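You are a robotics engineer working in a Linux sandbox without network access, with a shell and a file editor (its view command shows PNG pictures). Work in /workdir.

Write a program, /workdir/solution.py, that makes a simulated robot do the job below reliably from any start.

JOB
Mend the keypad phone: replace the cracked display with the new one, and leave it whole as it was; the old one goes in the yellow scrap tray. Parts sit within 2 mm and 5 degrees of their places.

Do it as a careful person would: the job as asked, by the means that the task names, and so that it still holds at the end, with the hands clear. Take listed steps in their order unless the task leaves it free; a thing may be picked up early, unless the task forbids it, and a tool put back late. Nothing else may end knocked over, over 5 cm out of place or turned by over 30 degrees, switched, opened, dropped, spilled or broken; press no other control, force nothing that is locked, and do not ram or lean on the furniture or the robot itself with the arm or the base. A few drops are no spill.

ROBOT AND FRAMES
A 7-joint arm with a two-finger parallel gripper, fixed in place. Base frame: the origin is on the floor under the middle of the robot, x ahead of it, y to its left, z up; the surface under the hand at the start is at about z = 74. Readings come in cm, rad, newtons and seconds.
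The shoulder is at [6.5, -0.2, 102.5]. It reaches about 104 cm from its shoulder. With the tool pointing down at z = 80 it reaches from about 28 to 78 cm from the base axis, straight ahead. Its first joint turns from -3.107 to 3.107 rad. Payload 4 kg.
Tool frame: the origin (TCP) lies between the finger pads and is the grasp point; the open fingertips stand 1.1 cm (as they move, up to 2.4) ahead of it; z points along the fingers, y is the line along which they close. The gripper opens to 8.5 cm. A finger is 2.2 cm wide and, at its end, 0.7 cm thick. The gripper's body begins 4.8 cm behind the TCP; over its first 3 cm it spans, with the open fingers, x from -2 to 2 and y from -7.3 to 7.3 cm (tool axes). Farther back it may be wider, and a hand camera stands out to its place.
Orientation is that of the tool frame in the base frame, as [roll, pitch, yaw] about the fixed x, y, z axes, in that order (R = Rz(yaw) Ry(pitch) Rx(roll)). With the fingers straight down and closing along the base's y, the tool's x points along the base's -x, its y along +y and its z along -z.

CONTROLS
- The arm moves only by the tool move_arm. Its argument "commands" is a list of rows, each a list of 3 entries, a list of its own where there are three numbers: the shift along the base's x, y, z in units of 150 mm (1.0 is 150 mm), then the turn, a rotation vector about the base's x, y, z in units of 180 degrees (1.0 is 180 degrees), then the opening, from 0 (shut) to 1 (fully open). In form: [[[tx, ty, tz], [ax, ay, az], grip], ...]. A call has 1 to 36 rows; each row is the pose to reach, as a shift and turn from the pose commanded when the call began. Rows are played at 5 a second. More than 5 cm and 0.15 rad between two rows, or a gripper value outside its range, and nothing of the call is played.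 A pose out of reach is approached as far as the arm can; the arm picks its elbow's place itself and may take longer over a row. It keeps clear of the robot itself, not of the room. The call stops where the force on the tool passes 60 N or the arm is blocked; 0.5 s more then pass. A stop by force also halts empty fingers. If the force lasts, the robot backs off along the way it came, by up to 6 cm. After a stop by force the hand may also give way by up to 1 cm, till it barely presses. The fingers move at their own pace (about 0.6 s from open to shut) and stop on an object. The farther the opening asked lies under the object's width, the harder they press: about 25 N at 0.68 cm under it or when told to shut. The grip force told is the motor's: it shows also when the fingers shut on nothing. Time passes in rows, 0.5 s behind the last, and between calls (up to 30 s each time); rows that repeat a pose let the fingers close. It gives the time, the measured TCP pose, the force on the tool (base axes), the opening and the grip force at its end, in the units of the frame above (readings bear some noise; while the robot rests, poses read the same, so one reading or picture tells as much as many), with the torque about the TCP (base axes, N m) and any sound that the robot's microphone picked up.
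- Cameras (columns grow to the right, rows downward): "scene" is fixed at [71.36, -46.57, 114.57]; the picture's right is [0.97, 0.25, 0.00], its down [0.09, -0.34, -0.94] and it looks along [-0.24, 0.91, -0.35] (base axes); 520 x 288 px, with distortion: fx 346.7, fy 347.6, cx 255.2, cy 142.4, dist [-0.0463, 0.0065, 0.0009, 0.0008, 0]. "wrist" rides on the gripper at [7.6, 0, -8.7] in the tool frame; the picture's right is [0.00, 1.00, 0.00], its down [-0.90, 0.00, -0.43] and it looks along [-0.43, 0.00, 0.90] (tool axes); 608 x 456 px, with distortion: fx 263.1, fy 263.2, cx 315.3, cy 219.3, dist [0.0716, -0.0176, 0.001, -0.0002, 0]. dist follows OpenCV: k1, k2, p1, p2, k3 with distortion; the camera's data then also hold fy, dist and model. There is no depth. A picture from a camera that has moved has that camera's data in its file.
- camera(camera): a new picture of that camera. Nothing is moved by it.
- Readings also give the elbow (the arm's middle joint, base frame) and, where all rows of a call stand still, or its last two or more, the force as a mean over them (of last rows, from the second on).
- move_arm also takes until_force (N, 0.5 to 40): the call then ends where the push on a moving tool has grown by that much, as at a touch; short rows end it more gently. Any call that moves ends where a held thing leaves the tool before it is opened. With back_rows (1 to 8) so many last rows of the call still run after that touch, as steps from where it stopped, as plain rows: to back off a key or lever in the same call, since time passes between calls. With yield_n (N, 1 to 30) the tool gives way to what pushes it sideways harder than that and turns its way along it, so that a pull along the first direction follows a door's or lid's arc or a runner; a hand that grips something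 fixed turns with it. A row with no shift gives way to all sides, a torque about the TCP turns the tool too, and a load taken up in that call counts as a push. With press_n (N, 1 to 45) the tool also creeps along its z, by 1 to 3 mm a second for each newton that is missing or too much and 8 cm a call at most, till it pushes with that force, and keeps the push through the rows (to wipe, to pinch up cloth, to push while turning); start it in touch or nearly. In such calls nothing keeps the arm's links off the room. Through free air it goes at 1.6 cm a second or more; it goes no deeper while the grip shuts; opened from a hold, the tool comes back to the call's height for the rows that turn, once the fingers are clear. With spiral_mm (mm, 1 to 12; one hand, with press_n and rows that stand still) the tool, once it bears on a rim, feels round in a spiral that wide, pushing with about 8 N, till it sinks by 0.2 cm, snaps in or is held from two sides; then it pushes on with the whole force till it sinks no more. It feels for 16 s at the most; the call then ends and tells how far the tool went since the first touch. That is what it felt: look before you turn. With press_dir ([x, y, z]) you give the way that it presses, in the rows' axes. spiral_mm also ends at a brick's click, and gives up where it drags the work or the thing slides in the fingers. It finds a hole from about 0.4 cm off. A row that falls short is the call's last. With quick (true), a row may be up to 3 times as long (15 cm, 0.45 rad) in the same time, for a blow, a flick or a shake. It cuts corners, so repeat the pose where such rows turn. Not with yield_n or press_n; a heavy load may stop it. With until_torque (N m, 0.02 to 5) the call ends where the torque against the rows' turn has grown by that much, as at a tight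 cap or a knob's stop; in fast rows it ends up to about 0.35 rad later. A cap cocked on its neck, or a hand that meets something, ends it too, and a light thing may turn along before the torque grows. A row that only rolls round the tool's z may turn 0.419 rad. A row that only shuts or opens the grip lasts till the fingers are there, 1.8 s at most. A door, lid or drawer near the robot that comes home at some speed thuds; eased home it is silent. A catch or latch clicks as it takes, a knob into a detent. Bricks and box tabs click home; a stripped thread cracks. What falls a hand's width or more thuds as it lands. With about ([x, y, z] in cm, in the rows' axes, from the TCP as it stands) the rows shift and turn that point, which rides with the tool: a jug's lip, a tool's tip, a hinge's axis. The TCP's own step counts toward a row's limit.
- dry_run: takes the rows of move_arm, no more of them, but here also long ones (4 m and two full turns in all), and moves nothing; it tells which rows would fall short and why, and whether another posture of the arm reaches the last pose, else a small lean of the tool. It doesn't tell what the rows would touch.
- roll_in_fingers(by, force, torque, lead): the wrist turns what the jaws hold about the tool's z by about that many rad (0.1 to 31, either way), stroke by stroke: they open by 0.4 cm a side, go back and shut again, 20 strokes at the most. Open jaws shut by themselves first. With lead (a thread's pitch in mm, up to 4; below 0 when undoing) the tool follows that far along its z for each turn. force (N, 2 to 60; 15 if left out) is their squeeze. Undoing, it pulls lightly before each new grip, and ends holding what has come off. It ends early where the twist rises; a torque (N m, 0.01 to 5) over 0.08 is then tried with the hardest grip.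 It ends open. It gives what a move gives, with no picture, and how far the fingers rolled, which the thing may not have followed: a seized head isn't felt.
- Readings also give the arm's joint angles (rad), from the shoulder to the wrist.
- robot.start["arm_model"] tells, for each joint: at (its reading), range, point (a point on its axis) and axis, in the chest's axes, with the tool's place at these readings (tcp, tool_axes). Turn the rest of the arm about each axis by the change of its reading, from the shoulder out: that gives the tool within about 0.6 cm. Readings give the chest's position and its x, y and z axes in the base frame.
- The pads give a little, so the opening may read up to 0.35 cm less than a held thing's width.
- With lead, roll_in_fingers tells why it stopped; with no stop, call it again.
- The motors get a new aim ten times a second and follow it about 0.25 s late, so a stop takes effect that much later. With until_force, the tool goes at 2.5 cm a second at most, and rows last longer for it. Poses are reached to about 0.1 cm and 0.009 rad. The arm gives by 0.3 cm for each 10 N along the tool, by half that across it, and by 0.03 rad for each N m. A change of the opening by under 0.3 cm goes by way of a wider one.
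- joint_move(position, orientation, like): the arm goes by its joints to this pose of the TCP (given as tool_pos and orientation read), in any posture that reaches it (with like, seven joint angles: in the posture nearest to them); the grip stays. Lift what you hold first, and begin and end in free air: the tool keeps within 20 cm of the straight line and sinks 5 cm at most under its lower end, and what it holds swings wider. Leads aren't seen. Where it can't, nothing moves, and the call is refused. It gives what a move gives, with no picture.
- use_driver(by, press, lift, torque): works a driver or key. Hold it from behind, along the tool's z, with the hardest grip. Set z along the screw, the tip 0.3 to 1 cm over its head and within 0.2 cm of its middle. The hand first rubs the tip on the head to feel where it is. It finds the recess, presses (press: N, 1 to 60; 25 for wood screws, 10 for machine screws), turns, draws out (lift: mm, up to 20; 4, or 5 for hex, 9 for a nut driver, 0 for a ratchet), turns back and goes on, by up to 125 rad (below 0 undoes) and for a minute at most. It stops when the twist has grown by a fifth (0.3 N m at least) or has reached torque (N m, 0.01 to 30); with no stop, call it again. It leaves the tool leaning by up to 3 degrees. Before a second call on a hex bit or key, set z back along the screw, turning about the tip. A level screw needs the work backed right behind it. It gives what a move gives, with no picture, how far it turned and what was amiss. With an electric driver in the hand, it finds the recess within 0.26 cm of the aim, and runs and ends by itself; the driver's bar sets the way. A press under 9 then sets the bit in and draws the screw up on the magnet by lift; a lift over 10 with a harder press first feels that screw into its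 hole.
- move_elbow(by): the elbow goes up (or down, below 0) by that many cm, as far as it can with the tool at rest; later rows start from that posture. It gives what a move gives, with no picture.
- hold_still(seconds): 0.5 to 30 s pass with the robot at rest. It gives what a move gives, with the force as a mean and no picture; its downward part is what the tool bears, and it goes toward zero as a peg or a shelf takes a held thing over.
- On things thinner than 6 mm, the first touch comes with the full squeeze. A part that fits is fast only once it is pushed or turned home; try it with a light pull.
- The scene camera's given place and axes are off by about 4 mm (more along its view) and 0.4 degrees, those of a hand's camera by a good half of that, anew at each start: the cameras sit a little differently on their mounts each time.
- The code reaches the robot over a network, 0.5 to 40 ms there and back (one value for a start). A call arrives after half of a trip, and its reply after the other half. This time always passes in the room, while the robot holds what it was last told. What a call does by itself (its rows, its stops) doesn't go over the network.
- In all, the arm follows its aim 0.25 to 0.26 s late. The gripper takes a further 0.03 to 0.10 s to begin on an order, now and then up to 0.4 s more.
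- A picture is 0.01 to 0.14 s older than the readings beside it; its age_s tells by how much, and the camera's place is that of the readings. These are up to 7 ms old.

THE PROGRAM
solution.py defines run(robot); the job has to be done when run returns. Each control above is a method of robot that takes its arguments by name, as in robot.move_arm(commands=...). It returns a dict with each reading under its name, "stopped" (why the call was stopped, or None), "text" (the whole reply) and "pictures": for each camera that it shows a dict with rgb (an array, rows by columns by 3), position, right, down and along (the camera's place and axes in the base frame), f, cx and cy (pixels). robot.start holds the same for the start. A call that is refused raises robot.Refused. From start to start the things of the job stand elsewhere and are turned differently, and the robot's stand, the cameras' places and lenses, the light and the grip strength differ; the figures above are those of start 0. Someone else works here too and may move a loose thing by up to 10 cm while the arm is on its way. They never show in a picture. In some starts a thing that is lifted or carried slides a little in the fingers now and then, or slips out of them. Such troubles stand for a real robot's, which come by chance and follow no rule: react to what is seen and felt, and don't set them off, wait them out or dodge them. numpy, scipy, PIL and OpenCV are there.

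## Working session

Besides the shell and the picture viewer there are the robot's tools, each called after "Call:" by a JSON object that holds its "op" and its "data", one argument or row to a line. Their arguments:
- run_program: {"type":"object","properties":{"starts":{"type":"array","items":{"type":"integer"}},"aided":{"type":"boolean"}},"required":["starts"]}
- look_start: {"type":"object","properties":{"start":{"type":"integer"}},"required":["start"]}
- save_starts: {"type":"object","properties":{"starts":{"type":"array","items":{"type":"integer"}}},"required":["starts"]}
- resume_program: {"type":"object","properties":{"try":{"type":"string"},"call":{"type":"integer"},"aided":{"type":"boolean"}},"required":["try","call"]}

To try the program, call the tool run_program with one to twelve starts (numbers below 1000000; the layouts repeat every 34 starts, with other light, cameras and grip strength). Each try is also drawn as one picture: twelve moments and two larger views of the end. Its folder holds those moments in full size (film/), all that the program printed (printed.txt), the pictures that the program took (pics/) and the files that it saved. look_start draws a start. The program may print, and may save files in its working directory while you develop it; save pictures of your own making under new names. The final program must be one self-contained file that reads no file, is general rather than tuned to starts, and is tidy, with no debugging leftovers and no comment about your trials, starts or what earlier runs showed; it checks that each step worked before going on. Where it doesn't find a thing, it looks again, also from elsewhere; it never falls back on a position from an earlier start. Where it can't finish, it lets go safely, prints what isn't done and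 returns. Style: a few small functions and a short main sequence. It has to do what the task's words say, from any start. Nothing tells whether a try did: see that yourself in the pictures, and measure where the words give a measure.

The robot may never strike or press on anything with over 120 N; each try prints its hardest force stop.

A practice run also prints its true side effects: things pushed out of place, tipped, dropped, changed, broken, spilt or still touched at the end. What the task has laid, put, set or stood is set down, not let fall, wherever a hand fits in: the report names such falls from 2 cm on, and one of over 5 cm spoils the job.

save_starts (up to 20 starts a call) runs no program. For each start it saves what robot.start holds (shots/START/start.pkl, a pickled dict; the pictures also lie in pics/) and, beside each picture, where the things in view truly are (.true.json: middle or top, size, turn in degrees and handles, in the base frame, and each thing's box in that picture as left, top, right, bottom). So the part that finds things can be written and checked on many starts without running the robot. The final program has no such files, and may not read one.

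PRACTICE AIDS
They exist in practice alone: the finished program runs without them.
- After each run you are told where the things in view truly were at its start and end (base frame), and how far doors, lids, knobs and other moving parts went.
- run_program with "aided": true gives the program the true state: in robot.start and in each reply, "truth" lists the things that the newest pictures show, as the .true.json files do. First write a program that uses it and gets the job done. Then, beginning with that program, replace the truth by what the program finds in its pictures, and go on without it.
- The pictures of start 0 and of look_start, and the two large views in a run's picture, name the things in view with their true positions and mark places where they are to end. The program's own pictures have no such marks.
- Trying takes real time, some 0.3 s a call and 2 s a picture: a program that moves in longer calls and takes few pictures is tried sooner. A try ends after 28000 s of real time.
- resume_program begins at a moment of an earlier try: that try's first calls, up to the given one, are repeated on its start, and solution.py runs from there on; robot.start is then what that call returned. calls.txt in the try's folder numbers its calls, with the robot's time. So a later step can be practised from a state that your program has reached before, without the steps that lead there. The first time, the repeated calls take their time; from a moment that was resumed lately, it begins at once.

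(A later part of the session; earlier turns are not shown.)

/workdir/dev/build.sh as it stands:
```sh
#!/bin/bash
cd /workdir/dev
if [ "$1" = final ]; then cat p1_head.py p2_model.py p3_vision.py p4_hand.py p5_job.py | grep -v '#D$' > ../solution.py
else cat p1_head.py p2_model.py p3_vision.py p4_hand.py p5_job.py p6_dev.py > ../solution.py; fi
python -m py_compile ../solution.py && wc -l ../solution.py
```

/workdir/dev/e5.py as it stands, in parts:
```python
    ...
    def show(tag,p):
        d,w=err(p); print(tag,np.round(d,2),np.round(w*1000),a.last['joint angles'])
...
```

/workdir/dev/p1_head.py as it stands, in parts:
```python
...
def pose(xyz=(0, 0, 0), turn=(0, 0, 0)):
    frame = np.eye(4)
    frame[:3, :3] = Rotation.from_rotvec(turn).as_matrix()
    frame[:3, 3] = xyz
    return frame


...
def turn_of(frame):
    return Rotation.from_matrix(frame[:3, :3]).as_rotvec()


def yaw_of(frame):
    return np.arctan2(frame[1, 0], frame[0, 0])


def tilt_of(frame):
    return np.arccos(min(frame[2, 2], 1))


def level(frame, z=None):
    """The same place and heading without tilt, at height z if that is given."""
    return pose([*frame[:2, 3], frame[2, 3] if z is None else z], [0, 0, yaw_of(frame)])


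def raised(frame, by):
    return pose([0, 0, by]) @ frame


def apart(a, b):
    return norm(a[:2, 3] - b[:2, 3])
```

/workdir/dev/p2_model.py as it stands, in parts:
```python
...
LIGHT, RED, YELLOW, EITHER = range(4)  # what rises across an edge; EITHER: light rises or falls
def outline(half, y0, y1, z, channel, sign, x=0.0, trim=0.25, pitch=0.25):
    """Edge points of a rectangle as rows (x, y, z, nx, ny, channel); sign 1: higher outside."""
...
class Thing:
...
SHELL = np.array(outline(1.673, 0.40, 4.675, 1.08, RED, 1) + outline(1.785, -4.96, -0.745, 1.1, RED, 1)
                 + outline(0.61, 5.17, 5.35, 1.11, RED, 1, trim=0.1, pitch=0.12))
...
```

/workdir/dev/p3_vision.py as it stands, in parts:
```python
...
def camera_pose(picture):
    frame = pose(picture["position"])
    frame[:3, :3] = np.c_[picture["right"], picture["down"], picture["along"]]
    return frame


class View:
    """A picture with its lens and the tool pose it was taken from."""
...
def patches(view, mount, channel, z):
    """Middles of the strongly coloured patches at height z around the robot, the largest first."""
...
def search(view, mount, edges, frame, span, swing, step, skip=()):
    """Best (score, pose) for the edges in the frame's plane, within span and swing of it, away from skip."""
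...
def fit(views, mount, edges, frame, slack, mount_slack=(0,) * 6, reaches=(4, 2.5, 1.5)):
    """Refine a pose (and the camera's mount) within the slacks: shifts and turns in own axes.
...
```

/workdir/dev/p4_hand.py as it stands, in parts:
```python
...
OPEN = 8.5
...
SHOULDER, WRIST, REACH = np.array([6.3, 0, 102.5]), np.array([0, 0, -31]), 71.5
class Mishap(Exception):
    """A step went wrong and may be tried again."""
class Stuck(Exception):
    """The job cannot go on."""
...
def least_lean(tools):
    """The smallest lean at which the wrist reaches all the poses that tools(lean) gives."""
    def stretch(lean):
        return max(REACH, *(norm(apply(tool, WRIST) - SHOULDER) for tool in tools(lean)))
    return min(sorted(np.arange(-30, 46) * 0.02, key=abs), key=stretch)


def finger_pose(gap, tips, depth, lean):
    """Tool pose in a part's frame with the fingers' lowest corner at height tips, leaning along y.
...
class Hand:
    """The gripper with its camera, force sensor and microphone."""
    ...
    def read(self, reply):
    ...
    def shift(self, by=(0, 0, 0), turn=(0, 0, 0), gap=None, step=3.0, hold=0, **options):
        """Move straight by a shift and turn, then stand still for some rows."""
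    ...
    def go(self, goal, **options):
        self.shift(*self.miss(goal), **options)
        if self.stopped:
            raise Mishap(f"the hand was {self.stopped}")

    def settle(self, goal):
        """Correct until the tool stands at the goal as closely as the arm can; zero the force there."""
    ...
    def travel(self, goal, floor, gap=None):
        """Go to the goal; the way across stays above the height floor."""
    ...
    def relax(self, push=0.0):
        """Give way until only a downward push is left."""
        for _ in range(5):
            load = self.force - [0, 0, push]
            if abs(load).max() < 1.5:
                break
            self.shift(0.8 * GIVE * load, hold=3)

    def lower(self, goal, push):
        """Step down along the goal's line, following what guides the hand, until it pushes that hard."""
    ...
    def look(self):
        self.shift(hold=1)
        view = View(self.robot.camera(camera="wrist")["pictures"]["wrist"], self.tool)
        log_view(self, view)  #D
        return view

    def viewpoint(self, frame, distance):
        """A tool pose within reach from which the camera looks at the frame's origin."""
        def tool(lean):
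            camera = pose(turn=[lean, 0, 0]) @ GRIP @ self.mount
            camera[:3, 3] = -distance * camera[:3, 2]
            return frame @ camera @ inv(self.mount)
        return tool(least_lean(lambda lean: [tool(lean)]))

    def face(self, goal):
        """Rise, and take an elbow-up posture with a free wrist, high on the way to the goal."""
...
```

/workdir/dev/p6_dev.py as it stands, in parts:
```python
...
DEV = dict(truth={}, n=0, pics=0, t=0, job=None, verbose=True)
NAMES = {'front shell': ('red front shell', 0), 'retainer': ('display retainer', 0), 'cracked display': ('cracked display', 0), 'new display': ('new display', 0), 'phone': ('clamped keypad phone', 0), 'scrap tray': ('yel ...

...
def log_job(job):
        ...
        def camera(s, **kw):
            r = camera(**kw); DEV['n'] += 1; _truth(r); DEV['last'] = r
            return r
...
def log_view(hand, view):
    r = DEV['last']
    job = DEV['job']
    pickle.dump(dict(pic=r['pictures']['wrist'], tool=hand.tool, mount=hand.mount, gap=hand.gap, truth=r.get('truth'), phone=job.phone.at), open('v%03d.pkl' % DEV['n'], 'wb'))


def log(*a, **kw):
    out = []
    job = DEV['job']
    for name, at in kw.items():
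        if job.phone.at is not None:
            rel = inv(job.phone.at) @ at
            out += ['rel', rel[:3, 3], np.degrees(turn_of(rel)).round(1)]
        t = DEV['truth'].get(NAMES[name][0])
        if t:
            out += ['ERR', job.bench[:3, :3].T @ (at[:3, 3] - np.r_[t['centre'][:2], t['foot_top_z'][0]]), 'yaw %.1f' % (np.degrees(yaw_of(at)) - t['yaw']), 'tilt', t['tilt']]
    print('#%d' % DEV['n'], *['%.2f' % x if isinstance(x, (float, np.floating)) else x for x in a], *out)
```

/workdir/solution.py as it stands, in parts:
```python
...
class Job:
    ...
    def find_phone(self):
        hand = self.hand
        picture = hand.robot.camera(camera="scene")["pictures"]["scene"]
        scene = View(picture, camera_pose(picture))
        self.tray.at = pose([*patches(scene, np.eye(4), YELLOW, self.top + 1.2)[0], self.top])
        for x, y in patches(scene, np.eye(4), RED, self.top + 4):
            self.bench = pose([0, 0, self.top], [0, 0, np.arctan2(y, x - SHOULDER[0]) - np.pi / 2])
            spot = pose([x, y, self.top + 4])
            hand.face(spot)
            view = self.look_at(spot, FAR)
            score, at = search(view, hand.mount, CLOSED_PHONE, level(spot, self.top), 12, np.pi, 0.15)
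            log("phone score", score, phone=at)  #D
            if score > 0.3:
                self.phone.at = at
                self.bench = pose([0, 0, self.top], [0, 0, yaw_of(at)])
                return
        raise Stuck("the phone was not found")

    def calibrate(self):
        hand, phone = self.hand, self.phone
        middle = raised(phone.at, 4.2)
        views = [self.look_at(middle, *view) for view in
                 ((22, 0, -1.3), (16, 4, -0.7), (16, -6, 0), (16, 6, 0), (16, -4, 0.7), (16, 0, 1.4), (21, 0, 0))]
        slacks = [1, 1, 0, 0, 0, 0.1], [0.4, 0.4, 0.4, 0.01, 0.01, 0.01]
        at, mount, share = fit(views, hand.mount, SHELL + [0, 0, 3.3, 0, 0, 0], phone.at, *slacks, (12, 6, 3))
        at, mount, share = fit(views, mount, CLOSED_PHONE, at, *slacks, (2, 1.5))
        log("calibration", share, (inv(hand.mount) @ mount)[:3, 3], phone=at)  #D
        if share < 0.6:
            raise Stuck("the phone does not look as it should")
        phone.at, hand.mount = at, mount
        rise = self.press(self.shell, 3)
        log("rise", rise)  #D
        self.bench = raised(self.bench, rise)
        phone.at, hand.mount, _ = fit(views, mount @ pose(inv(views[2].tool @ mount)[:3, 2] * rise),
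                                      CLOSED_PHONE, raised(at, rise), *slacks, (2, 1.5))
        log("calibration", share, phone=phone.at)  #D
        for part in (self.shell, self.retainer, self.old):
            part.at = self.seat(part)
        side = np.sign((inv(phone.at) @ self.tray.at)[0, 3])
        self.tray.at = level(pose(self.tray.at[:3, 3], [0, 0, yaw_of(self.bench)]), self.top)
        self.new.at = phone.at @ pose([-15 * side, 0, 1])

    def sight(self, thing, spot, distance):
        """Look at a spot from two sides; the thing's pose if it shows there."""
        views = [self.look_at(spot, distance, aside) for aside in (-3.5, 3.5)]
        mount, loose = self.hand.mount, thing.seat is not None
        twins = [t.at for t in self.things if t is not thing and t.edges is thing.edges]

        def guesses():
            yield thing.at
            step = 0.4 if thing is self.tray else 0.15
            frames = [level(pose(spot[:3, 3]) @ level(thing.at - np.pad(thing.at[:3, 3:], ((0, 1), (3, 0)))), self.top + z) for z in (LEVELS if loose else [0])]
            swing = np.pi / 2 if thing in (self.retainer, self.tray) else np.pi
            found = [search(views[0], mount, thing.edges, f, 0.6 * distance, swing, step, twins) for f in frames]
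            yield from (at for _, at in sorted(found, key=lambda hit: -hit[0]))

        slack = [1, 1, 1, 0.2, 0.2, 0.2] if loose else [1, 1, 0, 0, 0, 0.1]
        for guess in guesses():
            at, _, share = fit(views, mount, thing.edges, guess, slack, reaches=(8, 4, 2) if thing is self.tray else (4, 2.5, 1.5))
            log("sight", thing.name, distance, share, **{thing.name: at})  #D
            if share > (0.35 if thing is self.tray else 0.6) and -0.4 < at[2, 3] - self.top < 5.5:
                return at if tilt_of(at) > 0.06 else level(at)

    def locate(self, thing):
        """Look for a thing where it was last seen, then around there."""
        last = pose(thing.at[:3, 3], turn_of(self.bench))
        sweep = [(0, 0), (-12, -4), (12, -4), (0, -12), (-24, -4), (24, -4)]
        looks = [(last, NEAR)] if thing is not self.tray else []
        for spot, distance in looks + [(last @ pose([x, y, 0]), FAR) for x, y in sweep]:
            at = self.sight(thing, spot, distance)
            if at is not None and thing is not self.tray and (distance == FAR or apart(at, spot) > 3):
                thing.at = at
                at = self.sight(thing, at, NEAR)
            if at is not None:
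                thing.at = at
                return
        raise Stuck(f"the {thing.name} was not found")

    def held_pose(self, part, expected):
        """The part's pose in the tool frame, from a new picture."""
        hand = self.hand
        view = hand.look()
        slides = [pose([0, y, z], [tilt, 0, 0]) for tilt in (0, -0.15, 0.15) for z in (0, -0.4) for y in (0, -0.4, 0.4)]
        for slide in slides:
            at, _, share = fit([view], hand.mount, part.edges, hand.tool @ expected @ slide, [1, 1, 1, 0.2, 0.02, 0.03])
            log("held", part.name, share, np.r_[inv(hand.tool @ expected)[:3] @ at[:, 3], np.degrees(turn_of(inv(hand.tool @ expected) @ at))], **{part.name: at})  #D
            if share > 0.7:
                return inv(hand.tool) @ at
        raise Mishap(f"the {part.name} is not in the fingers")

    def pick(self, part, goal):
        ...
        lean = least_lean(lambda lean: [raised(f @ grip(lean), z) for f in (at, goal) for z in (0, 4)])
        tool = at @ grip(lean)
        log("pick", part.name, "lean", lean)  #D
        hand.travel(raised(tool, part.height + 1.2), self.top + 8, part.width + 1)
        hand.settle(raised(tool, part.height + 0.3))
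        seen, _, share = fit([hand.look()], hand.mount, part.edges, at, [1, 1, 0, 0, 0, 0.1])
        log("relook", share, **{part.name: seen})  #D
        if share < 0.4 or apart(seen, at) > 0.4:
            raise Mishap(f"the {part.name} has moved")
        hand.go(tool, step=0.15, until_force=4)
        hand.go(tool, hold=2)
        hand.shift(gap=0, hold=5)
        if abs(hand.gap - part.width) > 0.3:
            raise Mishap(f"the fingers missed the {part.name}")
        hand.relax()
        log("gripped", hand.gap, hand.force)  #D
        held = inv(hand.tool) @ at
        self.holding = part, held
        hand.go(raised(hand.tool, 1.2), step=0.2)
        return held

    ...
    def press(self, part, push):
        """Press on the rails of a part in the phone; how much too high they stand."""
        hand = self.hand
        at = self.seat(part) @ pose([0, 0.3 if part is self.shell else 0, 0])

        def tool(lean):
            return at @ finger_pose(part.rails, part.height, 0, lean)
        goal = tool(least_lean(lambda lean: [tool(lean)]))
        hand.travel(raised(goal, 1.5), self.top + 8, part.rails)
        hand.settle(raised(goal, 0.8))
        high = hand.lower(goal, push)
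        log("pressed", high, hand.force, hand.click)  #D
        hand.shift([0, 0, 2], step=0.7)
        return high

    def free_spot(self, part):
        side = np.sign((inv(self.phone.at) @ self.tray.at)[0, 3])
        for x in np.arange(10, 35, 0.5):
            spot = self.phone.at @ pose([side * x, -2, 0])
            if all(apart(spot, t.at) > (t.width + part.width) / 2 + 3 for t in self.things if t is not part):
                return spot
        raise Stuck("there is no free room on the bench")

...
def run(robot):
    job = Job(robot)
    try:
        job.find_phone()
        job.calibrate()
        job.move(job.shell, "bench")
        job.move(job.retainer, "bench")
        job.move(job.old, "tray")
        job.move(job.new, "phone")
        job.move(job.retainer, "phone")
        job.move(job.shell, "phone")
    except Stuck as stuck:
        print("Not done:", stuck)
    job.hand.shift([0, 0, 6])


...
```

```bash
cd /workdir/dev; python - <<'E'
s=open('p2_model.py').read()
a=s.index('SHELL = ')
s=s[:a]+'''SHELL = np.array(outline(1.641, 0.395, 4.59, 1.065, RED, 1) + outline(1.753, -4.904, -0.727, 1.08, RED, 1)
                 + outline(0.6, 5.06, 5.23, 1.11, RED, 1, trim=0.1, pitch=0.12))
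RETAINER = np.array(outline(2.076, -2.572, 2.565, 0.63, EITHER, 1) + outline(1.643, -2.165, 2.145, 0.62, EITHER, 1))
DISPLAY = np.array(outline(1.635, -1.922, 2.137, 0.3, LIGHT, 1, pitch=0.2)
                   + outline(1.18, -2.252, -2.032, 0.315, YELLOW, -1, pitch=0.2))
KEYS = [point for x in (-1.156, 0, 1.156) for y in -1.171 - 0.8175 * np.arange(5)
        for point in outline(0.492, y - 0.318, y + 0.318, 4.46, LIGHT, -1, x, trim=0.18)]
JAW = [point for point in outline(1.686, 5.45, 6.896, 3.075, LIGHT, -1) if point[1] > 5.45]
CLAMP = np.array(KEYS + JAW + outline(5.218, -8.39, 8.415, 1.3, LIGHT, 1, trim=1, pitch=0.8))
CLOSED_PHONE = np.vstack([CLAMP, SHELL + [0, 0, 3.3, 0, 0, 0]])
TRAY = np.array(outline(6.48, -5.48, 5.48, 2.32, YELLOW, -1, trim=1, pitch=0.6))


'''
open('p2_model.py','w').write(s)
E
cat > p5_job.py <<'E'
# ---------------------------------------------------------------- the job

NEAR, FAR = 17, 27  # distances of the camera's looks
LEVELS = (0.2, 1.3, 2.6, 3.9)  # heights over the bench at which a part is searched for
CARRY = 4.9  # height over the bench at which a carried part clears the keys
TRIES = 6


class Job:
    def __init__(self, robot):
        self.hand = Hand(robot)
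        self.top, self.heading = 74.0, 0.0  # of the bench; set once the phone is found and felt
        self.phone = Thing("phone", CLAMP, 10.5, 4.5)
        self.tray = Thing("scrap tray", TRAY, 13, 2.4)
        self.shell = Thing("front shell", SHELL, 5.05, 1.12, (0, 0, 3.3), 0.12, play=0.8, rails=3.7)
        self.retainer = Thing("retainer", RETAINER, 4.2, 0.66, (0, 2.4, 3.59), 0.12, rails=3.3)
        self.old = Thing("cracked display", DISPLAY, 3.6, 0.33, (0, 2.4, 3.82), -0.1)
        self.new = Thing("new display", DISPLAY, 3.6, 0.33, (0, 2.4, 3.82), -0.1)
        self.things = [self.phone, self.tray, self.shell, self.retainer, self.old, self.new]
        self.part, self.held = None, None  # what the fingers hold, and its pose in the tool frame
        self.views, self.viewed = [], None  # the latest pictures since the last touch, and their spot
        log_job(self)  #D

    def seat(self, part):
        return self.phone.at @ pose(part.seat)

    # ---- looking

    def look_at(self, spot, distance, aside=0.0, swing=0.0):
        frame = pose(spot[:3, 3], [0, 0, self.heading + swing]) @ pose([aside, 0, 0])
        self.hand.travel(self.hand.viewpoint(frame, distance), self.top + 8, OPEN)
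        return self.hand.look()

    def find_phone(self):
        hand = self.hand
        picture = hand.robot.camera(camera="scene")["pictures"]["scene"]
        scene = View(picture, camera_pose(picture))
        self.tray.at = pose([*patches(scene, np.eye(4), YELLOW, self.top + 1.2)[0], self.top])
        for x, y in patches(scene, np.eye(4), RED, self.top + 4):
            self.heading = np.arctan2(y, x - SHOULDER[0]) - np.pi / 2
            spot = pose([x, y, self.top + 4])
            hand.face(spot)
            view = self.look_at(spot, FAR)
            score, at = search(view, hand.mount, CLOSED_PHONE, level(spot, self.top), 12, np.pi, 0.15)
            log("phone score", score, phone=at)  #D
            if score > 0.3:
                self.phone.at, self.heading = at, yaw_of(at)
                return
        raise Stuck("the phone was not found")

    def calibrate(self):
        hand, phone = self.hand, self.phone
        middle = raised(phone.at, 4.2)
        views = [self.look_at(middle, *view) for view in
                 ((22, 0, -1.3), (17, 3, -0.7), (18, -5, 0), (18, 5, 0), (17, -3, 0.7), (16, 0, 1.4))]
        slacks = [1, 1, 0, 0, 0, 0.1], [0.4, 0.4, 0.4, 0.01, 0.01, 0.01]
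        at, mount, share = fit(views, hand.mount, SHELL + [0, 0, 3.3, 0, 0, 0], phone.at, *slacks, (12, 6, 3))
        at, mount, share = fit(views, mount, CLOSED_PHONE, at, *slacks, (2, 1.5))
        log("calibration", share, (inv(hand.mount) @ mount)[:3, 3], phone=at)  #D
        if share < 0.6:
            raise Stuck("the phone does not look as it should")
        phone.at, hand.mount = at, mount
        rise = self.press(self.shell, 2)
        log("rise", rise)  #D
        self.top += rise
        phone.at, hand.mount, _ = fit(views, pose([0, 0, -rise]) @ mount, CLOSED_PHONE, raised(at, rise), *slacks, (2, 1.5))
        for part in (self.shell, self.retainer, self.old):
            part.at = self.seat(part)
        side = np.sign((inv(phone.at) @ self.tray.at)[0, 3])
        self.tray.at = pose([*self.tray.at[:2, 3], self.top], [0, 0, self.heading])
        self.new.at = phone.at @ pose([-15 * side, 0, 1])

    def match(self, thing, span):
        """The thing's pose in the latest pictures, within span of their spot; None if it does not show."""
        mount, loose, tray = self.hand.mount, thing.seat is not None, thing is self.tray
        slack = [1, 1, 1, 0.2, 0.2, 0.2] if loose else [1, 1, 0, 0, 0, 0.1]

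        def refine(guess):
            at, _, share = fit(self.views, mount, thing.edges, guess, slack, reaches=(8 if tray else 4, 2.5, 1.5))
            log("match", thing.name, span, share, **{thing.name: at})  #D
            return share * (-0.4 < at[2, 3] - self.top < 5.5), at

        share, at = refine(thing.at)
        if share < 0.75 and span:
            twins = [other.at for other in self.things if other is not thing and other.edges is thing.edges]
            swing = np.pi / 2 if thing in (self.retainer, self.tray) else np.pi
            frames = [pose([*self.viewed[:2, 3], self.top + z], [0, 0, yaw_of(thing.at)]) for z in (LEVELS if loose else [0])]
            guesses = [search(self.views[0], mount, thing.edges, frame, span, swing, 0.4 if tray else 0.15, twins)[1] for frame in frames]
            share, at = max([(share, at), *map(refine, guesses)], key=lambda hit: hit[0])
        if share > (0.65 if loose else 0.5):
            return at if tilt_of(at) > 0.06 else level(at)

    def sight(self, thing, spot, distance):
        """Look at a spot from two sides; the thing's pose if it shows there."""
        self.viewed = raised(spot, min(thing.height, 4))
        self.views = [self.look_at(self.viewed, distance, aside) for aside in (-3, 3)]
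        return self.match(thing, 0.6 * distance)

    def locate(self, thing):
        """Look for a thing where it was last seen, then around there."""
        at = self.match(thing, 0) if self.views and apart(self.viewed, thing.at) < 3 else None
        last = pose(thing.at[:3, 3], [0, 0, self.heading])
        sweep = [(0, 0, NEAR), (0, 0, FAR), (-12, -4, FAR), (12, -4, FAR), (0, -12, FAR), (-24, -4, FAR), (24, -4, FAR)]
        while at is None:
            if not sweep:
                raise Stuck(f"the {thing.name} was not found")
            x, y, distance = sweep.pop(0)
            at = self.sight(thing, last @ pose([x, y, 0]), distance)
            if at is not None and (distance == FAR or apart(at, self.viewed) > 3):
                thing.at = at
                at = self.sight(thing, at, NEAR)
        thing.at = at

    def check_hold(self, view):
        """Measure anew how the part sits in the fingers."""
        hand, part = self.hand, self.part
        slides = [pose([0, y, z], [tilt, 0, 0]) for tilt in (0, -0.15, 0.15) for z in (0, -0.4) for y in (0, -0.4, 0.4)]
        for slide in slides:
            at, _, share = fit([view], hand.mount, part.edges, view.tool @ self.held @ slide, [1, 1, 1, 0.2, 0.02, 0.03])
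            moved = inv(view.tool @ self.held) @ at
            log("held", part.name, share, moved[:3, 3], np.degrees(turn_of(moved)).round(1), **{part.name: at})  #D
            if share > 0.72:
                self.held = self.held @ moved
                return norm(moved[1:3, 3]) < part.play and norm(turn_of(moved)) < 0.12
        raise Mishap(f"the {part.name} is not in the fingers")

    # ---- handling

    def pick(self, part, goal):
        """Grip the part so that it can be brought to the goal, and lift it."""
        hand, at = self.hand, part.at
        for support in (self.top, self.seat(part)[2, 3]):
            if abs(at[2, 3] - support) < 0.2 and tilt_of(at) < 0.01:
                at = level(at, support)
        tips = part.tips if at[2, 3] > self.top + 0.7 else max(part.tips, 0.05)

        def grip(lean):
            return finger_pose(part.width, tips, part.height - tips, lean)
        lean = least_lean(lambda lean: [raised(frame @ grip(lean), z) for frame in (at, goal) for z in (0, 4)])
        tool = at @ grip(lean)
        log("pick", part.name, "lean", lean)  #D
        self.views = []
        hand.travel(raised(tool, part.height + 1.2), self.top + 8, part.width + 1)
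        hand.settle(raised(tool, part.height + 0.3))
        seen, _, share = fit([hand.look()], hand.mount, part.edges, at, [1, 1, 0, 0, 0, 0.1])
        log("relook", share, **{part.name: seen})  #D
        if share < 0.5 or apart(seen, at) > 0.3:
            raise Mishap(f"the {part.name} has moved")
        hand.go(tool, step=0.15, until_force=4)
        hand.settle(tool)
        hand.shift(gap=0, hold=5)
        if abs(hand.gap - part.width) > 0.3:
            raise Mishap(f"the fingers missed the {part.name}")
        hand.relax()
        self.part, self.held = part, inv(hand.tool) @ at
        log("gripped", hand.gap, hand.force, (inv(at) @ hand.tool @ inv(grip(lean)))[:3, 3])  #D
        hand.go(raised(hand.tool, 1.2), step=0.2)

    def carry(self, goal):
        """Bring the held part to a little over the goal."""
        tool, clear = goal @ inv(self.held), self.top + CARRY - goal[2, 3]
        self.hand.travel(raised(tool, min(clear, 3)), tool[2, 3] + clear)

    def set_down(self, goal, push):
        hand, tool = self.hand, goal @ inv(self.held)
        hand.settle(raised(tool, 1.0 if self.part is self.shell and goal[2, 3] > self.top + 2 else 0.6))
        high = hand.lower(tool, push)
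        log("lowered", high, hand.force, hand.click, (inv(tool) @ hand.tool)[:3, 3])  #D
        hand.relax(1.0)
        self.let_go()

    def let_go(self):
        hand = self.hand
        if self.part:
            self.part.at = level(hand.tool @ self.held)
        self.part, self.views = None, []
        hand.shift(gap=min(OPEN, hand.gap + 1), hold=3)
        hand.shift([0, 0, 2], step=0.7)

    def press(self, part, push):
        """Press on the rails of a part in the phone; how much too high they stand."""
        hand = self.hand
        at = self.seat(part) @ pose([0, 0.3 if part is self.shell else 0, 0])

        def tool(lean):
            return at @ finger_pose(part.rails, part.height, 0, lean)
        goal = tool(least_lean(lambda lean: [tool(lean)]))
        self.views = []
        hand.travel(raised(goal, 1.5), self.top + 8, part.rails)
        hand.settle(raised(goal, 0.7))
        high = hand.lower(goal, push)
        log("pressed", high, hand.force, hand.click)  #D
        hand.shift([0, 0, 2], step=0.7)
        return high

    def free_spot(self, part):
        side = np.sign((inv(self.phone.at) @ self.tray.at)[0, 3])
        for x in np.arange(10, 35, 0.5):
            spot = self.phone.at @ pose([side * x, -2, 0])
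            if all(apart(spot, t.at) > (t.width + part.width) / 2 + 3 for t in self.things if t is not part):
                return spot
        raise Stuck("there is no free room on the bench")

    def bring(self, part, goal, home=None):
        """Move the part to the goal; True if it was set down there."""
        try:
            self.pick(part, goal)
            self.carry(goal)
            view = self.hand.look()
            fits = self.check_hold(view)
            if home:  #D
                at, _, share = fit([view], self.hand.mount, home.edges, home.at, [1, 1, 0, 0, 0, 0.1])  #D
                log("home", share, **{home.name: at})  #D
            if home is self.phone and not fits:
                log("REGRIP")  #D
                goal = self.free_spot(part)
                self.carry(goal)
                self.check_hold(self.hand.look())
                self.set_down(goal, 2.5)
                return False
            self.set_down(goal, 7 if home is self.phone and part.rails else 2.5)
            return True
        except Mishap as mishap:
            log("MISHAP", mishap)  #D
            self.let_go()
            return False

    # ---- the steps

    def take_off(self, part):
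        for _ in range(TRIES):
            self.locate(part)
            if self.bring(part, self.free_spot(part)):
                return
        raise Stuck(f"the {part.name} did not come off")

    def scrap(self, part):
        for _ in range(TRIES):
            self.locate(self.tray)
            self.locate(part)
            if apart(part.at, self.tray.at) < 3:
                return
            self.bring(part, raised(self.tray.at, 0.4), self.tray)
        raise Stuck(f"the {part.name} is not in the tray")

    def seated(self, part):
        self.locate(self.phone)
        self.locate(part)
        off = inv(self.seat(part)) @ part.at
        log("OFF", part.name, off[:3, 3], np.degrees(turn_of(off)))  #D
        return norm(off[:2, 3]) < 0.15 and abs(off[2, 3]) < 0.25 and norm(turn_of(off)) < 0.05

    def put_in(self, part):
        self.hand.click = None
        for _ in range(TRIES):
            if self.seated(part) and (not part.rails or self.press(part, 12) < 0.1 and self.hand.click == "snap"):
                return
            self.bring(part, self.seat(part), self.phone)
        raise Stuck(f"the {part.name} is not in its place")


def run(robot):
    job = Job(robot)
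    try:
        job.find_phone()
        job.calibrate()
        job.take_off(job.shell)
        job.take_off(job.retainer)
        job.scrap(job.old)
        for part in (job.new, job.retainer, job.shell):
            job.put_in(part)
        job.seated(job.shell)
    except (Stuck, Mishap) as stuck:
        print("Not done:", stuck)
    job.hand.shift([0, 0, 6])
E
sed -i 's/job.bench\[:3, :3\].T/pose(turn=[0, 0, -job.heading])[:3, :3]/' p6_dev.py; ./build.sh
```

```text
717 ../solution.py
```

Call:
{"op": "run_program", "data": {
  "starts": [14,18],
  "aided": true
}}

```text
start 14: the program ran to its end; ended at 401 s after 361 calls; force stops 0; side effects: none; picture: runs/012_start14/film.png
truly, at the start (base frame, cm): new display middle [30.5, 56.2, 75.5], turned -44.0 degrees; phone keypad middle [38.3, 44.0, 78.1], turned -45.0 degrees; red front shell middle [40.3, 46.0, 77.9], turned -45.0 degrees; cracked display middle [42.0, 47.7, 78.0], turned -45.0 degrees; scrap top [67.9, 18.4, 74.4], turned -45.0 degrees; clamped keypad phone middle [40.2, 45.9, 76.0], turned -45.0 degrees; display rest middle [30.5, 56.2, 74.6], turned -44.0 degrees
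truly, at the end (base frame, cm): new display middle [42.0, 47.6, 78.0], turned -45.0 degrees; phone keypad middle [38.3, 44.0, 78.1], turned -45.0 degrees; red front shell middle [40.3, 46.0, 77.9], turned -45.0 degrees; cracked display middle [67.8, 18.4, 74.6], turned -45.0 degrees; scrap top [67.9, 18.4, 74.4], turned -45.0 degrees; clamped keypad phone middle [40.2, 45.9, 76.0], turned -45.0 degrees; display rest middle [30.5, 56.2, 74.6], turned -44.0 degrees; repair leaflet middle [72.1, 48.4, 87.3], turned -42.0 degrees; purple test plug middle [15.5, 59.9, 74.5], turned 45.0 degrees; blue test plug middle [12.5, 57.9, 74.6], turned 45.0 degrees; yellow test plug middle [10.4, 55.1, 74.6], turned 45.0 degrees; yellow scrap tray middle [67.9, 18.4, 75.2], turned -45.0 degrees; test speaker middle [17.0, 72.8, 78.5], turned -45.0 degrees; stock carton of wick middle [52.2, 82.8, 78.2], turned -47.0 degrees
 0
#209 OFF new display [ 0.03  0.   -0.01] [0.   0.   0.28]
#209 match phone 0 0.78 rel [-0.  0.  0.] [ 0.  0. -0.] ERR [ 0.02  0.11 -0.02] yaw 0.0 tilt 0
#218 match retainer 10.20 1.00 rel [19.04 -1.95 -0.02] [ 0.4 -0.2  0.2] ERR [-0.03 -0.   -0.05] yaw 0.2 tilt 0
#218 OFF retainer [19.04 -4.35 -3.61] [0.   0.   0.19]
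#218 pick retainer lean 0.00
#224 relook 0.98 rel [19.03 -1.95  0.  ] [0.  0.  0.2] ERR [-0.04 -0.   -0.02] yaw 0.2 tilt 0
#227 gripped 4.15 [ 0.12  0.29 -0.23] [-0.    0.04 -0.04]
#232 held retainer 0.90 [ 0.   -0.04 -0.01] [ 0.  -0.3 -0.1] rel [-0.01  2.41  4.95] [ 0.  -0.3  0.1] ERR [ 0.01 -0.03 -0.07] yaw 0.1 tilt 0
#232 home 0.67 rel [ 0.   -0.02  0.  ] [0. 0. 0.] ERR [ 0.02  0.09 -0.02] yaw 0.1 tilt 0
   #239 ['heard: snap']
#243 lowered -0.02 [-1.54 -2.48  8.38] snap [-0.04 -0.02  0.02]
#256 match phone 10.20 0.78 rel [0. 0. 0.] [ 0.  0. -0.] ERR [ 0.02  0.11 -0.02] yaw -0.0 tilt 0
#256 match retainer 0 0.96 rel [0.   2.38 3.59] [-0.6  0.4  0.1] ERR [ 0.03 -0.05 -0.03] yaw 0.1 tilt 0
#256 OFF retainer [ 0.   -0.02 -0.  ] [0.   0.   0.12]
#274 pressed -0.01 [-0.47 -1.17 12.91] snap
#282 match phone 10.20 0.78 rel [ 0.01 -0.01  0.  ] [0. 0. 0.] ERR [ 0.03  0.1  -0.02] yaw 0.0 tilt 0
#288 match front shell 10.20 1.00 rel [10.96 -1.98 -0.03] [ 0.6  0.  -0.1] ERR [ 0.03  0.02 -0.05] yaw -0.1 tilt 0
#288 OFF front shell [10.96 -1.98 -3.33] [ 0.    0.   -0.09]
#288 pick front shell lean 0.00
#295 relook 0.91 rel [10.94 -2.    0.  ] [ 0.   0.  -0.2] ERR [ 0.01  0.   -0.02] yaw -0.2 tilt 0
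#299 gripped 5.03 [0.1  0.3  0.21] [-0.   -0.04 -0.03]
#304 held front shell 0.91 [0.   0.01 0.01] [ 0.8 -0.6 -0. ] rel [-0.07  0.09  4.87] [ 0.9 -0.3 -0.1] ERR [ 0.03 -0.02  0.05] yaw -0.1 tilt 0
#304 home 0.53 rel [-0.01 -0.01  0.  ] [ 0.  0. -0.] ERR [ 0.02  0.09 -0.02] yaw -0.0 tilt 0
   #316 ['heard: snap']
#319 lowered 0.00 [-1.86 -0.98  7.41] snap [-0.01 -0.04 -0.  ]
#333 match phone 10.20 0.84 rel [-0.02 -0.01  0.  ] [0.  0.  0.1] ERR [ 0.    0.08 -0.02] yaw 0.1 tilt 0
#333 match front shell 0 0.98 rel [-0.   -0.03  3.24] [-0.3  0.5 -0.1] ERR [ 0.   -0.08 -0.09] yaw -0.0 tilt 0
#333 OFF front shell [-0.   -0.03 -0.06] [ 0.    0.   -0.06]
#352 pressed -0.02 [ 0.1  -1.27 12.36] snap
#360 match phone 10.20 0.83 rel [0.02 0.01 0.  ] [ 0.  0. -0.] ERR [ 0.02  0.1  -0.02] yaw 0.0 tilt 0
#360 match front shell 0 0.96 rel [-0.01 -0.01  3.29] [-0.   0.5 -0. ] ERR [ 0.01 -0.05 -0.03] yaw 0.0 tilt 0
#360 OFF front shell [-0.01 -0.01 -0.01] [ 0.    0.   -0.03]

start 18: the program ran to its end; ended at 464 s after 410 calls; force stops 0; side effects: none; picture: runs/012_start18/film.png
truly, at the start (base frame, cm): new display middle [38.0, 80.2, 75.5], turned -59.0 degrees; phone keypad middle [38.3, 58.1, 78.1], turned -45.0 degrees; red front shell middle [40.3, 60.1, 77.9], turned -45.0 degrees; cracked display middle [42.0, 61.8, 78.0], turned -45.0 degrees; scrap top [67.9, 32.5, 74.4], turned -45.0 degrees; yellow scrap tray middle [67.9, 32.5, 75.2], turned -45.0 degrees
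truly, at the end (base frame, cm): new display middle [42.0, 61.8, 78.0], turned -45.0 degrees; phone keypad middle [38.3, 58.1, 78.1], turned -45.0 degrees; display retainer middle [42.0, 61.8, 77.9], turned -45.0 degrees; red front shell middle [40.3, 60.1, 77.9], turned -45.0 degrees; cracked display middle [67.9, 32.5, 74.6], turned -45.0 degrees; scrap top [67.9, 32.5, 74.4], turned -45.0 degrees; clamped keypad phone middle [40.2, 60.0, 76.0], turned -45.0 degrees; repair leaflet middle [68.0, 67.4, 87.3], turned -45.0 degrees; display rest middle [38.0, 80.2, 74.6], turned -59.0 degrees; purple test plug middle [15.5, 74.0, 74.5], turned 45.0 degrees; blue test plug middle [12.5, 72.1, 74.6], turned 45.0 degrees; yellow test plug middle [10.4, 69.2, 74.6], turned 45.0 degrees; yellow scrap tray middle [67.9, 32.5, 75.2], turned -45.0 degrees; test speaker middle [17.0, 87.0, 78.5], turned -45.0 degrees; stock carton of wick middle [52.2, 97.0, 78.2], turned -47.0 degrees
F new display [-0.01 -0.01 -0.02] [ 0.    0.   -0.14]
#232 match phone 0 0.74 rel [-0.  0.  0.] [0. 0. 0.] ERR [-0.01  0.11 -0.02] yaw -0.3 tilt 0
#241 match retainer 10.20 0.98 rel [19.05 -2.   -0.1 ] [-0.2  0.1 -0. ] ERR [ 0.01 -0.08 -0.12] yaw -0.3 tilt 0
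#241 OFF retainer [19.05 -4.4  -3.69] [ 0.    0.   -0.02]
#241 pick retainer lean 0.04
#249 relook 0.94 rel [19.06 -1.96  0.  ] [0. 0. 0.] ERR [ 0.01 -0.04 -0.02] yaw -0.3 tilt 0
#252 gripped 4.16 [-0.13  0.2  -0.01] [0.03 0.02 0.08]
#257 held retainer 0.91 [ 0.05 -0.02 -0.01] [-0.7  0.3  0.6] rel [0.06 2.5  4.7 ] [-0.7  0.3  0.6] ERR [-0.01 -0.01 -0.12] yaw 0.3 tilt 1
#257 home 0.72 rel [0.01 0.05 0.  ] [0.  0.  0.1] ERR [ 0.    0.15 -0.02] yaw -0.2 tilt 0
   #268 ['heard: snap']
#272 lowered -0.09 [-0.92 -2.72  7.5 ] snap [0.02 0.01 0.09]
#285 match phone 10.20 0.78 rel [0.01 0.03 0.  ] [0. 0. 0.] ERR [ 0.    0.14 -0.02] yaw -0.3 tilt 0
#285 match retainer 0 0.93 rel [-0.01  2.39  3.56] [-0.5 -0.3  0.1] ERR [ 0.   -0.02 -0.06] yaw -0.1 tilt 0
#285 OFF retainer [-0.01 -0.01 -0.03] [0.   0.   0.14]
#311 pressed -0.04 [-0.72 -0.75 12.86] snap
#319 match phone 10.20 0.76 rel [-0.01 -0.01  0.  ] [0.  0.  0.1] ERR [-0.01  0.13 -0.02] yaw -0.2 tilt 0
#328 match front shell 10.20 1.00 rel [10.96 -1.97 -0.04] [ 0.1  0.1 -0.1] ERR [-0.02  0.04 -0.06] yaw -0.3 tilt 0
#328 OFF front shell [10.96 -1.97 -3.34] [ 0.    0.   -0.08]
#328 pick front shell lean 0.00
#335 relook 1.00 rel [10.97 -1.97  0.  ] [ 0.   0.  -0.2] ERR [-0.01  0.04 -0.02] yaw -0.3 tilt 0
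#340 gripped 5.03 [-0.05  0.08  0.54] [-0.    0.01  0.13]
#345 held front shell 0.91 [0.01 0.   0.01] [-0.1 -0.2 -0.4] rel [ 0.   -0.23  4.96] [-0.1 -0.1 -0.5] ERR [ 0.06 -0.03  0.04] yaw -0.7 tilt 0
#345 home 0.52 rel [-0.   -0.03  0.  ] [ 0.   0.  -0.1] ERR [-0.01  0.1  -0.02] yaw -0.2 tilt 0
   #359 ['heard: snap']
#365 lowered -0.01 [ 0.1  -0.34  8.05] snap [-0.01  0.01  0.01]
#379 match phone 10.20 0.84 rel [ 0.   -0.01  0.  ] [0. 0. 0.] ERR [-0.    0.12 -0.02] yaw -0.1 tilt 0
#379 match front shell 0 0.98 rel [-0.01 -0.01  3.28] [-0.4  0.6  0. ] ERR [-0.02 -0.03 -0.04] yaw -0.1 tilt 0
#379 OFF front shell [-0.01 -0.01 -0.02] [0.   0.   0.05]
#401 pressed -0.03 [-0.48 -1.76 13.02] snap
#409 match phone 10.20 0.84 rel [0.   0.01 0.  ] [ 0.   0.  -0.1] ERR [-0.    0.14 -0.02] yaw -0.2 tilt 0
#409 match front shell 0 0.98 rel [-0.01  0.    3.31] [-0.1  0.6  0.1] ERR [-0.01 -0.   -0.01] yaw -0.2 tilt 0
#409 OFF front shell [-0.01  0.    0.01] [0.   0.   0.05]
```

```bash
cd /workdir; cut -c1-175 runs/012_start14/printed.txt
```

```text
#6 phone score 0.51 ERR [ 0.21 -0.3   0.  ] yaw -0.0 tilt 0
#24 calibration 0.87 [-0.14 -0.22  0.05] rel [-0.22  0.36  0.  ] [0.  0.  0.1] ERR [0.02 0.09 0.  ] yaw 0.1 tilt 0
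#35 pressed -0.02 [0.09 0.14 2.47] None
#36 rise -0.02
#42 match front shell 10.20 0.97 rel [-0.02  0.01  3.3 ] [ 0.   0.3 -0. ] ERR [ 0.   -0.04 -0.02] yaw 0.0 tilt 0
#42 pick front shell lean 0.00
#50 relook 0.95 rel [-0.   -0.02  3.3 ] [ 0.   0.  -0.1] ERR [ 0.02 -0.07 -0.02] yaw -0.0 tilt 0
#56 gripped 5.03 [0.54 0.07 0.76] [ 0.01 -0.02  0.06]
   #57 ['heard: pop']
#62 held front shell 0.91 [0.   0.01 0.01] [0.7 0.2 0.1] rel [10.99 -1.89  2.96] [0.7 0.2 0.1] ERR [ 0.05 -0.02  0.03] yaw 0.1 tilt 0
#71 lowered 0.05 [-0.21 -0.6   3.8 ] pop [ 0.05 -0.01 -0.05]
#81 match retainer 10.20 0.96 rel [-0.    2.41  3.61] [-0.5 -0.1  0.2] ERR [ 0.02 -0.04 -0.01] yaw 0.2 tilt 0
#81 pick retainer lean 0.00
#89 relook 0.98 rel [-0.02  2.37  3.59] [0.  0.  0.1] ERR [-0.   -0.09 -0.03] yaw 0.1 tilt 0
#95 gripped 4.15 [0.41 0.12 0.31] [-0.01  0.02 -0.05]
   #96 ['heard: pop']
#100 held retainer 0.87 [-0.   -0.04 -0.02] [ 0.  -0.2 -0.2] rel [18.99 -2.    2.95] [ 0.  -0.2 -0.1] ERR [ 0.06 -0.05 -0.08] yaw -0.0 tilt 0
#109 lowered -0.05 [-1.1  -0.4   4.72] pop [0.   0.02 0.05]
#122 match scrap tray 10.20 0.46 rel [38.7  -0.01  0.  ] [ 0.   0.  -0.1] ERR [-0.31 -0.01 -0.02] yaw -0.0 tilt 0
#122 match scrap tray 10.20 0.90 rel [39.01 -0.01  0.  ] [0.  0.  0.1] ERR [-0.   -0.02 -0.02] yaw 0.2 tilt 0
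#128 match cracked display 10.20 0.99 rel [0.01 2.45 3.87] [ 0.9 -0.3  0.1] ERR [ 0.03 -0.    0.05] yaw 0.1 tilt 0
#128 pick cracked display lean 0.00
#135 relook 1.00 rel [0.01 2.41 3.82] [ 0.  0. -0.] ERR [ 0.02 -0.04 -0.  ] yaw 0.0 tilt 0
#138 gripped 3.60 [-0.07  0.15  0.14] [ 0.02 -0.05  0.02]
#143 held cracked display 1.00 [ 0.02 -0.03  0.07] [ 0.4 -0.2  0.1] rel [39.01 -0.11  3.51] [ 0.1 -0.6  0.6] ERR [ 0.    0.02 -0.02] yaw -0.3 tilt 1
#143 home 0.76 rel [38.99 -0.03  0.  ] [0.  0.  0.3] ERR [-0.02 -0.04 -0.02] yaw 0.3 tilt 0
#153 lowered 0.17 [-1.29  0.11  3.86] pop [-0.02 -0.03 -0.17]
#166 match scrap tray 10.20 0.82 rel [39.   -0.01  0.  ] [0.  0.  0.1] ERR [-0.01 -0.01 -0.02] yaw 0.1 tilt 0
#166 match cracked display 0 0.90 rel [38.95 -0.03  0.37] [ 0.3 -0.2  0.1] ERR [ 0.01  0.04 -0.06] yaw 0.2 tilt 0
#172 match phone 10.20 0.78 rel [ 0.01 -0.02  0.  ] [ 0.   0.  -0.1] ERR [ 0.03  0.07 -0.02] yaw -0.0 tilt 0
#178 match new display 10.20 0.60 rel [-14.95   0.24   1.06] [-2.3  3.6 -0.5] ERR [-0.77 -0.1  -0.27] yaw -1.6 tilt 0
#178 match new display 10.20 0.74 rel [-14.03   0.05   0.58] [-6.8 -8.2  4.1] ERR [ 0.14 -0.3  -0.74] yaw 3.6 tilt 0
#178 match new display 10.20 1.00 rel [-14.18   0.36   1.28] [ 0.1 -0.   0.9] ERR [-0.01  0.01 -0.04] yaw -0.1 tilt 0
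#178 match new display 10.20 0.32 rel [-15.2    1.26   3.28] [-2.4  2.7 89.2] ERR [-1.02  0.91  1.95] yaw 88.2 tilt 0
#178 match new display 10.20 0.48 rel [-15.1    1.92   3.8 ] [-5.5  2.1 -1.7] ERR [-0.92  1.57  2.48] yaw -2.8 tilt 0
#178 OFF new display [-14.18  -2.04  -2.54] [0.   0.   0.87]
#178 pick new display lean 0.00
#183 relook 1.00 rel [-14.17   0.35   1.28] [0.  0.  0.7] ERR [ 0.01  0.   -0.04] yaw -0.3 tilt 0
#186 gripped 3.61 [-0.07  0.14 -0.12] [ 0.02 -0.05 -0.  ]
#191 held new display 1.00 [0.02 0.01 0.05] [ 0.3 -0.5 -0.2] rel [0.04 2.44 4.92] [ 0.3 -0.3 -0.2] ERR [-0.    0.04  0.1 ] yaw -0.2 tilt 1
#191 home 0.73 rel [-0.    0.01  0.  ] [0.  0.  0.1] ERR [ 0.03  0.09 -0.02] yaw 0.1 tilt 0
#199 lowered 0.06 [-0.01  0.4   4.11] None [ 0.05  0.04 -0.06]
#209 match phone 10.20 0.78 rel [-0.01  0.03  0.  ] [0. 0. 0.] ERR [ 0.02  0.11 -0.02] yaw 0.0 tilt 0
#209 match new display 0 1.00 rel [0.03 2.4  3.81] [-0.4 -0.   0.3] ERR [-0.02  0.04 -0.02] yaw 0.3 tilt 0
#209 OFF new display [ 0.03  0.   -0.01] [0.   0.   0.28]
#209 match phone 0 0.78 rel [-0.  0.  0.] [ 0.  0. -0.] ERR [ 0.02  0.11 -0.02] yaw 0.0 tilt 0
#218 match retainer 10.20 1.00 rel [19.04 -1.95 -0.02] [ 0.4 -0.2  0.2] ERR [-0.03 -0.   -0.05] yaw 0.2 tilt 0
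#218 OFF retainer [19.04 -4.35 -3.61] [0.   0.   0.19]
#218 pick retainer lean 0.00
#224 relook 0.98 rel [19.03 -1.95  0.  ] [0.  0.  0.2] ERR [-0.04 -0.   -0.02] yaw 0.2 tilt 0
#227 gripped 4.15 [ 0.12  0.29 -0.23] [-0.    0.04 -0.04]
#232 held retainer 0.90 [ 0.   -0.04 -0.01] [ 0.  -0.3 -0.1] rel [-0.01  2.41  4.95] [ 0.  -0.3  0.1] ERR [ 0.01 -0.03 -0.07] yaw 0.1 tilt 0
#232 home 0.67 rel [ 0.   -0.02  0.  ] [0. 0. 0.] ERR [ 0.02  0.09 -0.02] yaw 0.1 tilt 0
   #239 ['heard: snap']
#243 lowered -0.02 [-1.54 -2.48  8.38] snap [-0.04 -0.02  0.02]
#256 match phone 10.20 0.78 rel [0. 0. 0.] [ 0.  0. -0.] ERR [ 0.02  0.11 -0.02] yaw -0.0 tilt 0
#256 match retainer 0 0.96 rel [0.   2.38 3.59] [-0.6  0.4  0.1] ERR [ 0.03 -0.05 -0.03] yaw 0.1 tilt 0
#256 OFF retainer [ 0.   -0.02 -0.  ] [0.   0.   0.12]
#274 pressed -0.01 [-0.47 -1.17 12.91] snap
#282 match phone 10.20 0.78 rel [ 0.01 -0.01  0.  ] [0. 0. 0.] ERR [ 0.03  0.1  -0.02] yaw 0.0 tilt 0
#288 match front shell 10.20 1.00 rel [10.96 -1.98 -0.03] [ 0.6  0.  -0.1] ERR [ 0.03  0.02 -0.05] yaw -0.1 tilt 0
#288 OFF front shell [10.96 -1.98 -3.33] [ 0.    0.   -0.09]
#288 pick front shell lean 0.00
#295 relook 0.91 rel [10.94 -2.    0.  ] [ 0.   0.  -0.2] ERR [ 0.01  0.   -0.02] yaw -0.2 tilt 0
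#299 gripped 5.03 [0.1  0.3  0.21] [-0.   -0.04 -0.03]
#304 held front shell 0.91 [0.   0.01 0.01] [ 0.8 -0.6 -0. ] rel [-0.07  0.09  4.87] [ 0.9 -0.3 -0.1] ERR [ 0.03 -0.02  0.05] yaw -0.1 tilt 0
#304 home 0.53 rel [-0.01 -0.01  0.  ] [ 0.  0. -0.] ERR [ 0.02  0.09 -0.02] yaw -0.0 tilt 0
   #316 ['heard: snap']
#319 lowered 0.00 [-1.86 -0.98  7.41] snap [-0.01 -0.04 -0.  ]
#333 match phone 10.20 0.84 rel [-0.02 -0.01  0.  ] [0.  0.  0.1] ERR [ 0.    0.08 -0.02] yaw 0.1 tilt 0
#333 match front shell 0 0.98 rel [-0.   -0.03  3.24] [-0.3  0.5 -0.1] ERR [ 0.   -0.08 -0.09] yaw -0.0 tilt 0
#333 OFF front shell [-0.   -0.03 -0.06] [ 0.    0.   -0.06]
#352 pressed -0.02 [ 0.1  -1.27 12.36] snap
#360 match phone 10.20 0.83 rel [0.02 0.01 0.  ] [ 0.  0. -0.] ERR [ 0.02  0.1  -0.02] yaw 0.0 tilt 0
#360 match front shell 0 0.96 rel [-0.01 -0.01  3.29] [-0.   0.5 -0. ] ERR [ 0.01 -0.05 -0.03] yaw 0.0 tilt 0
#360 OFF front shell [-0.01 -0.01 -0.01] [ 0.    0.   -0.03]
```

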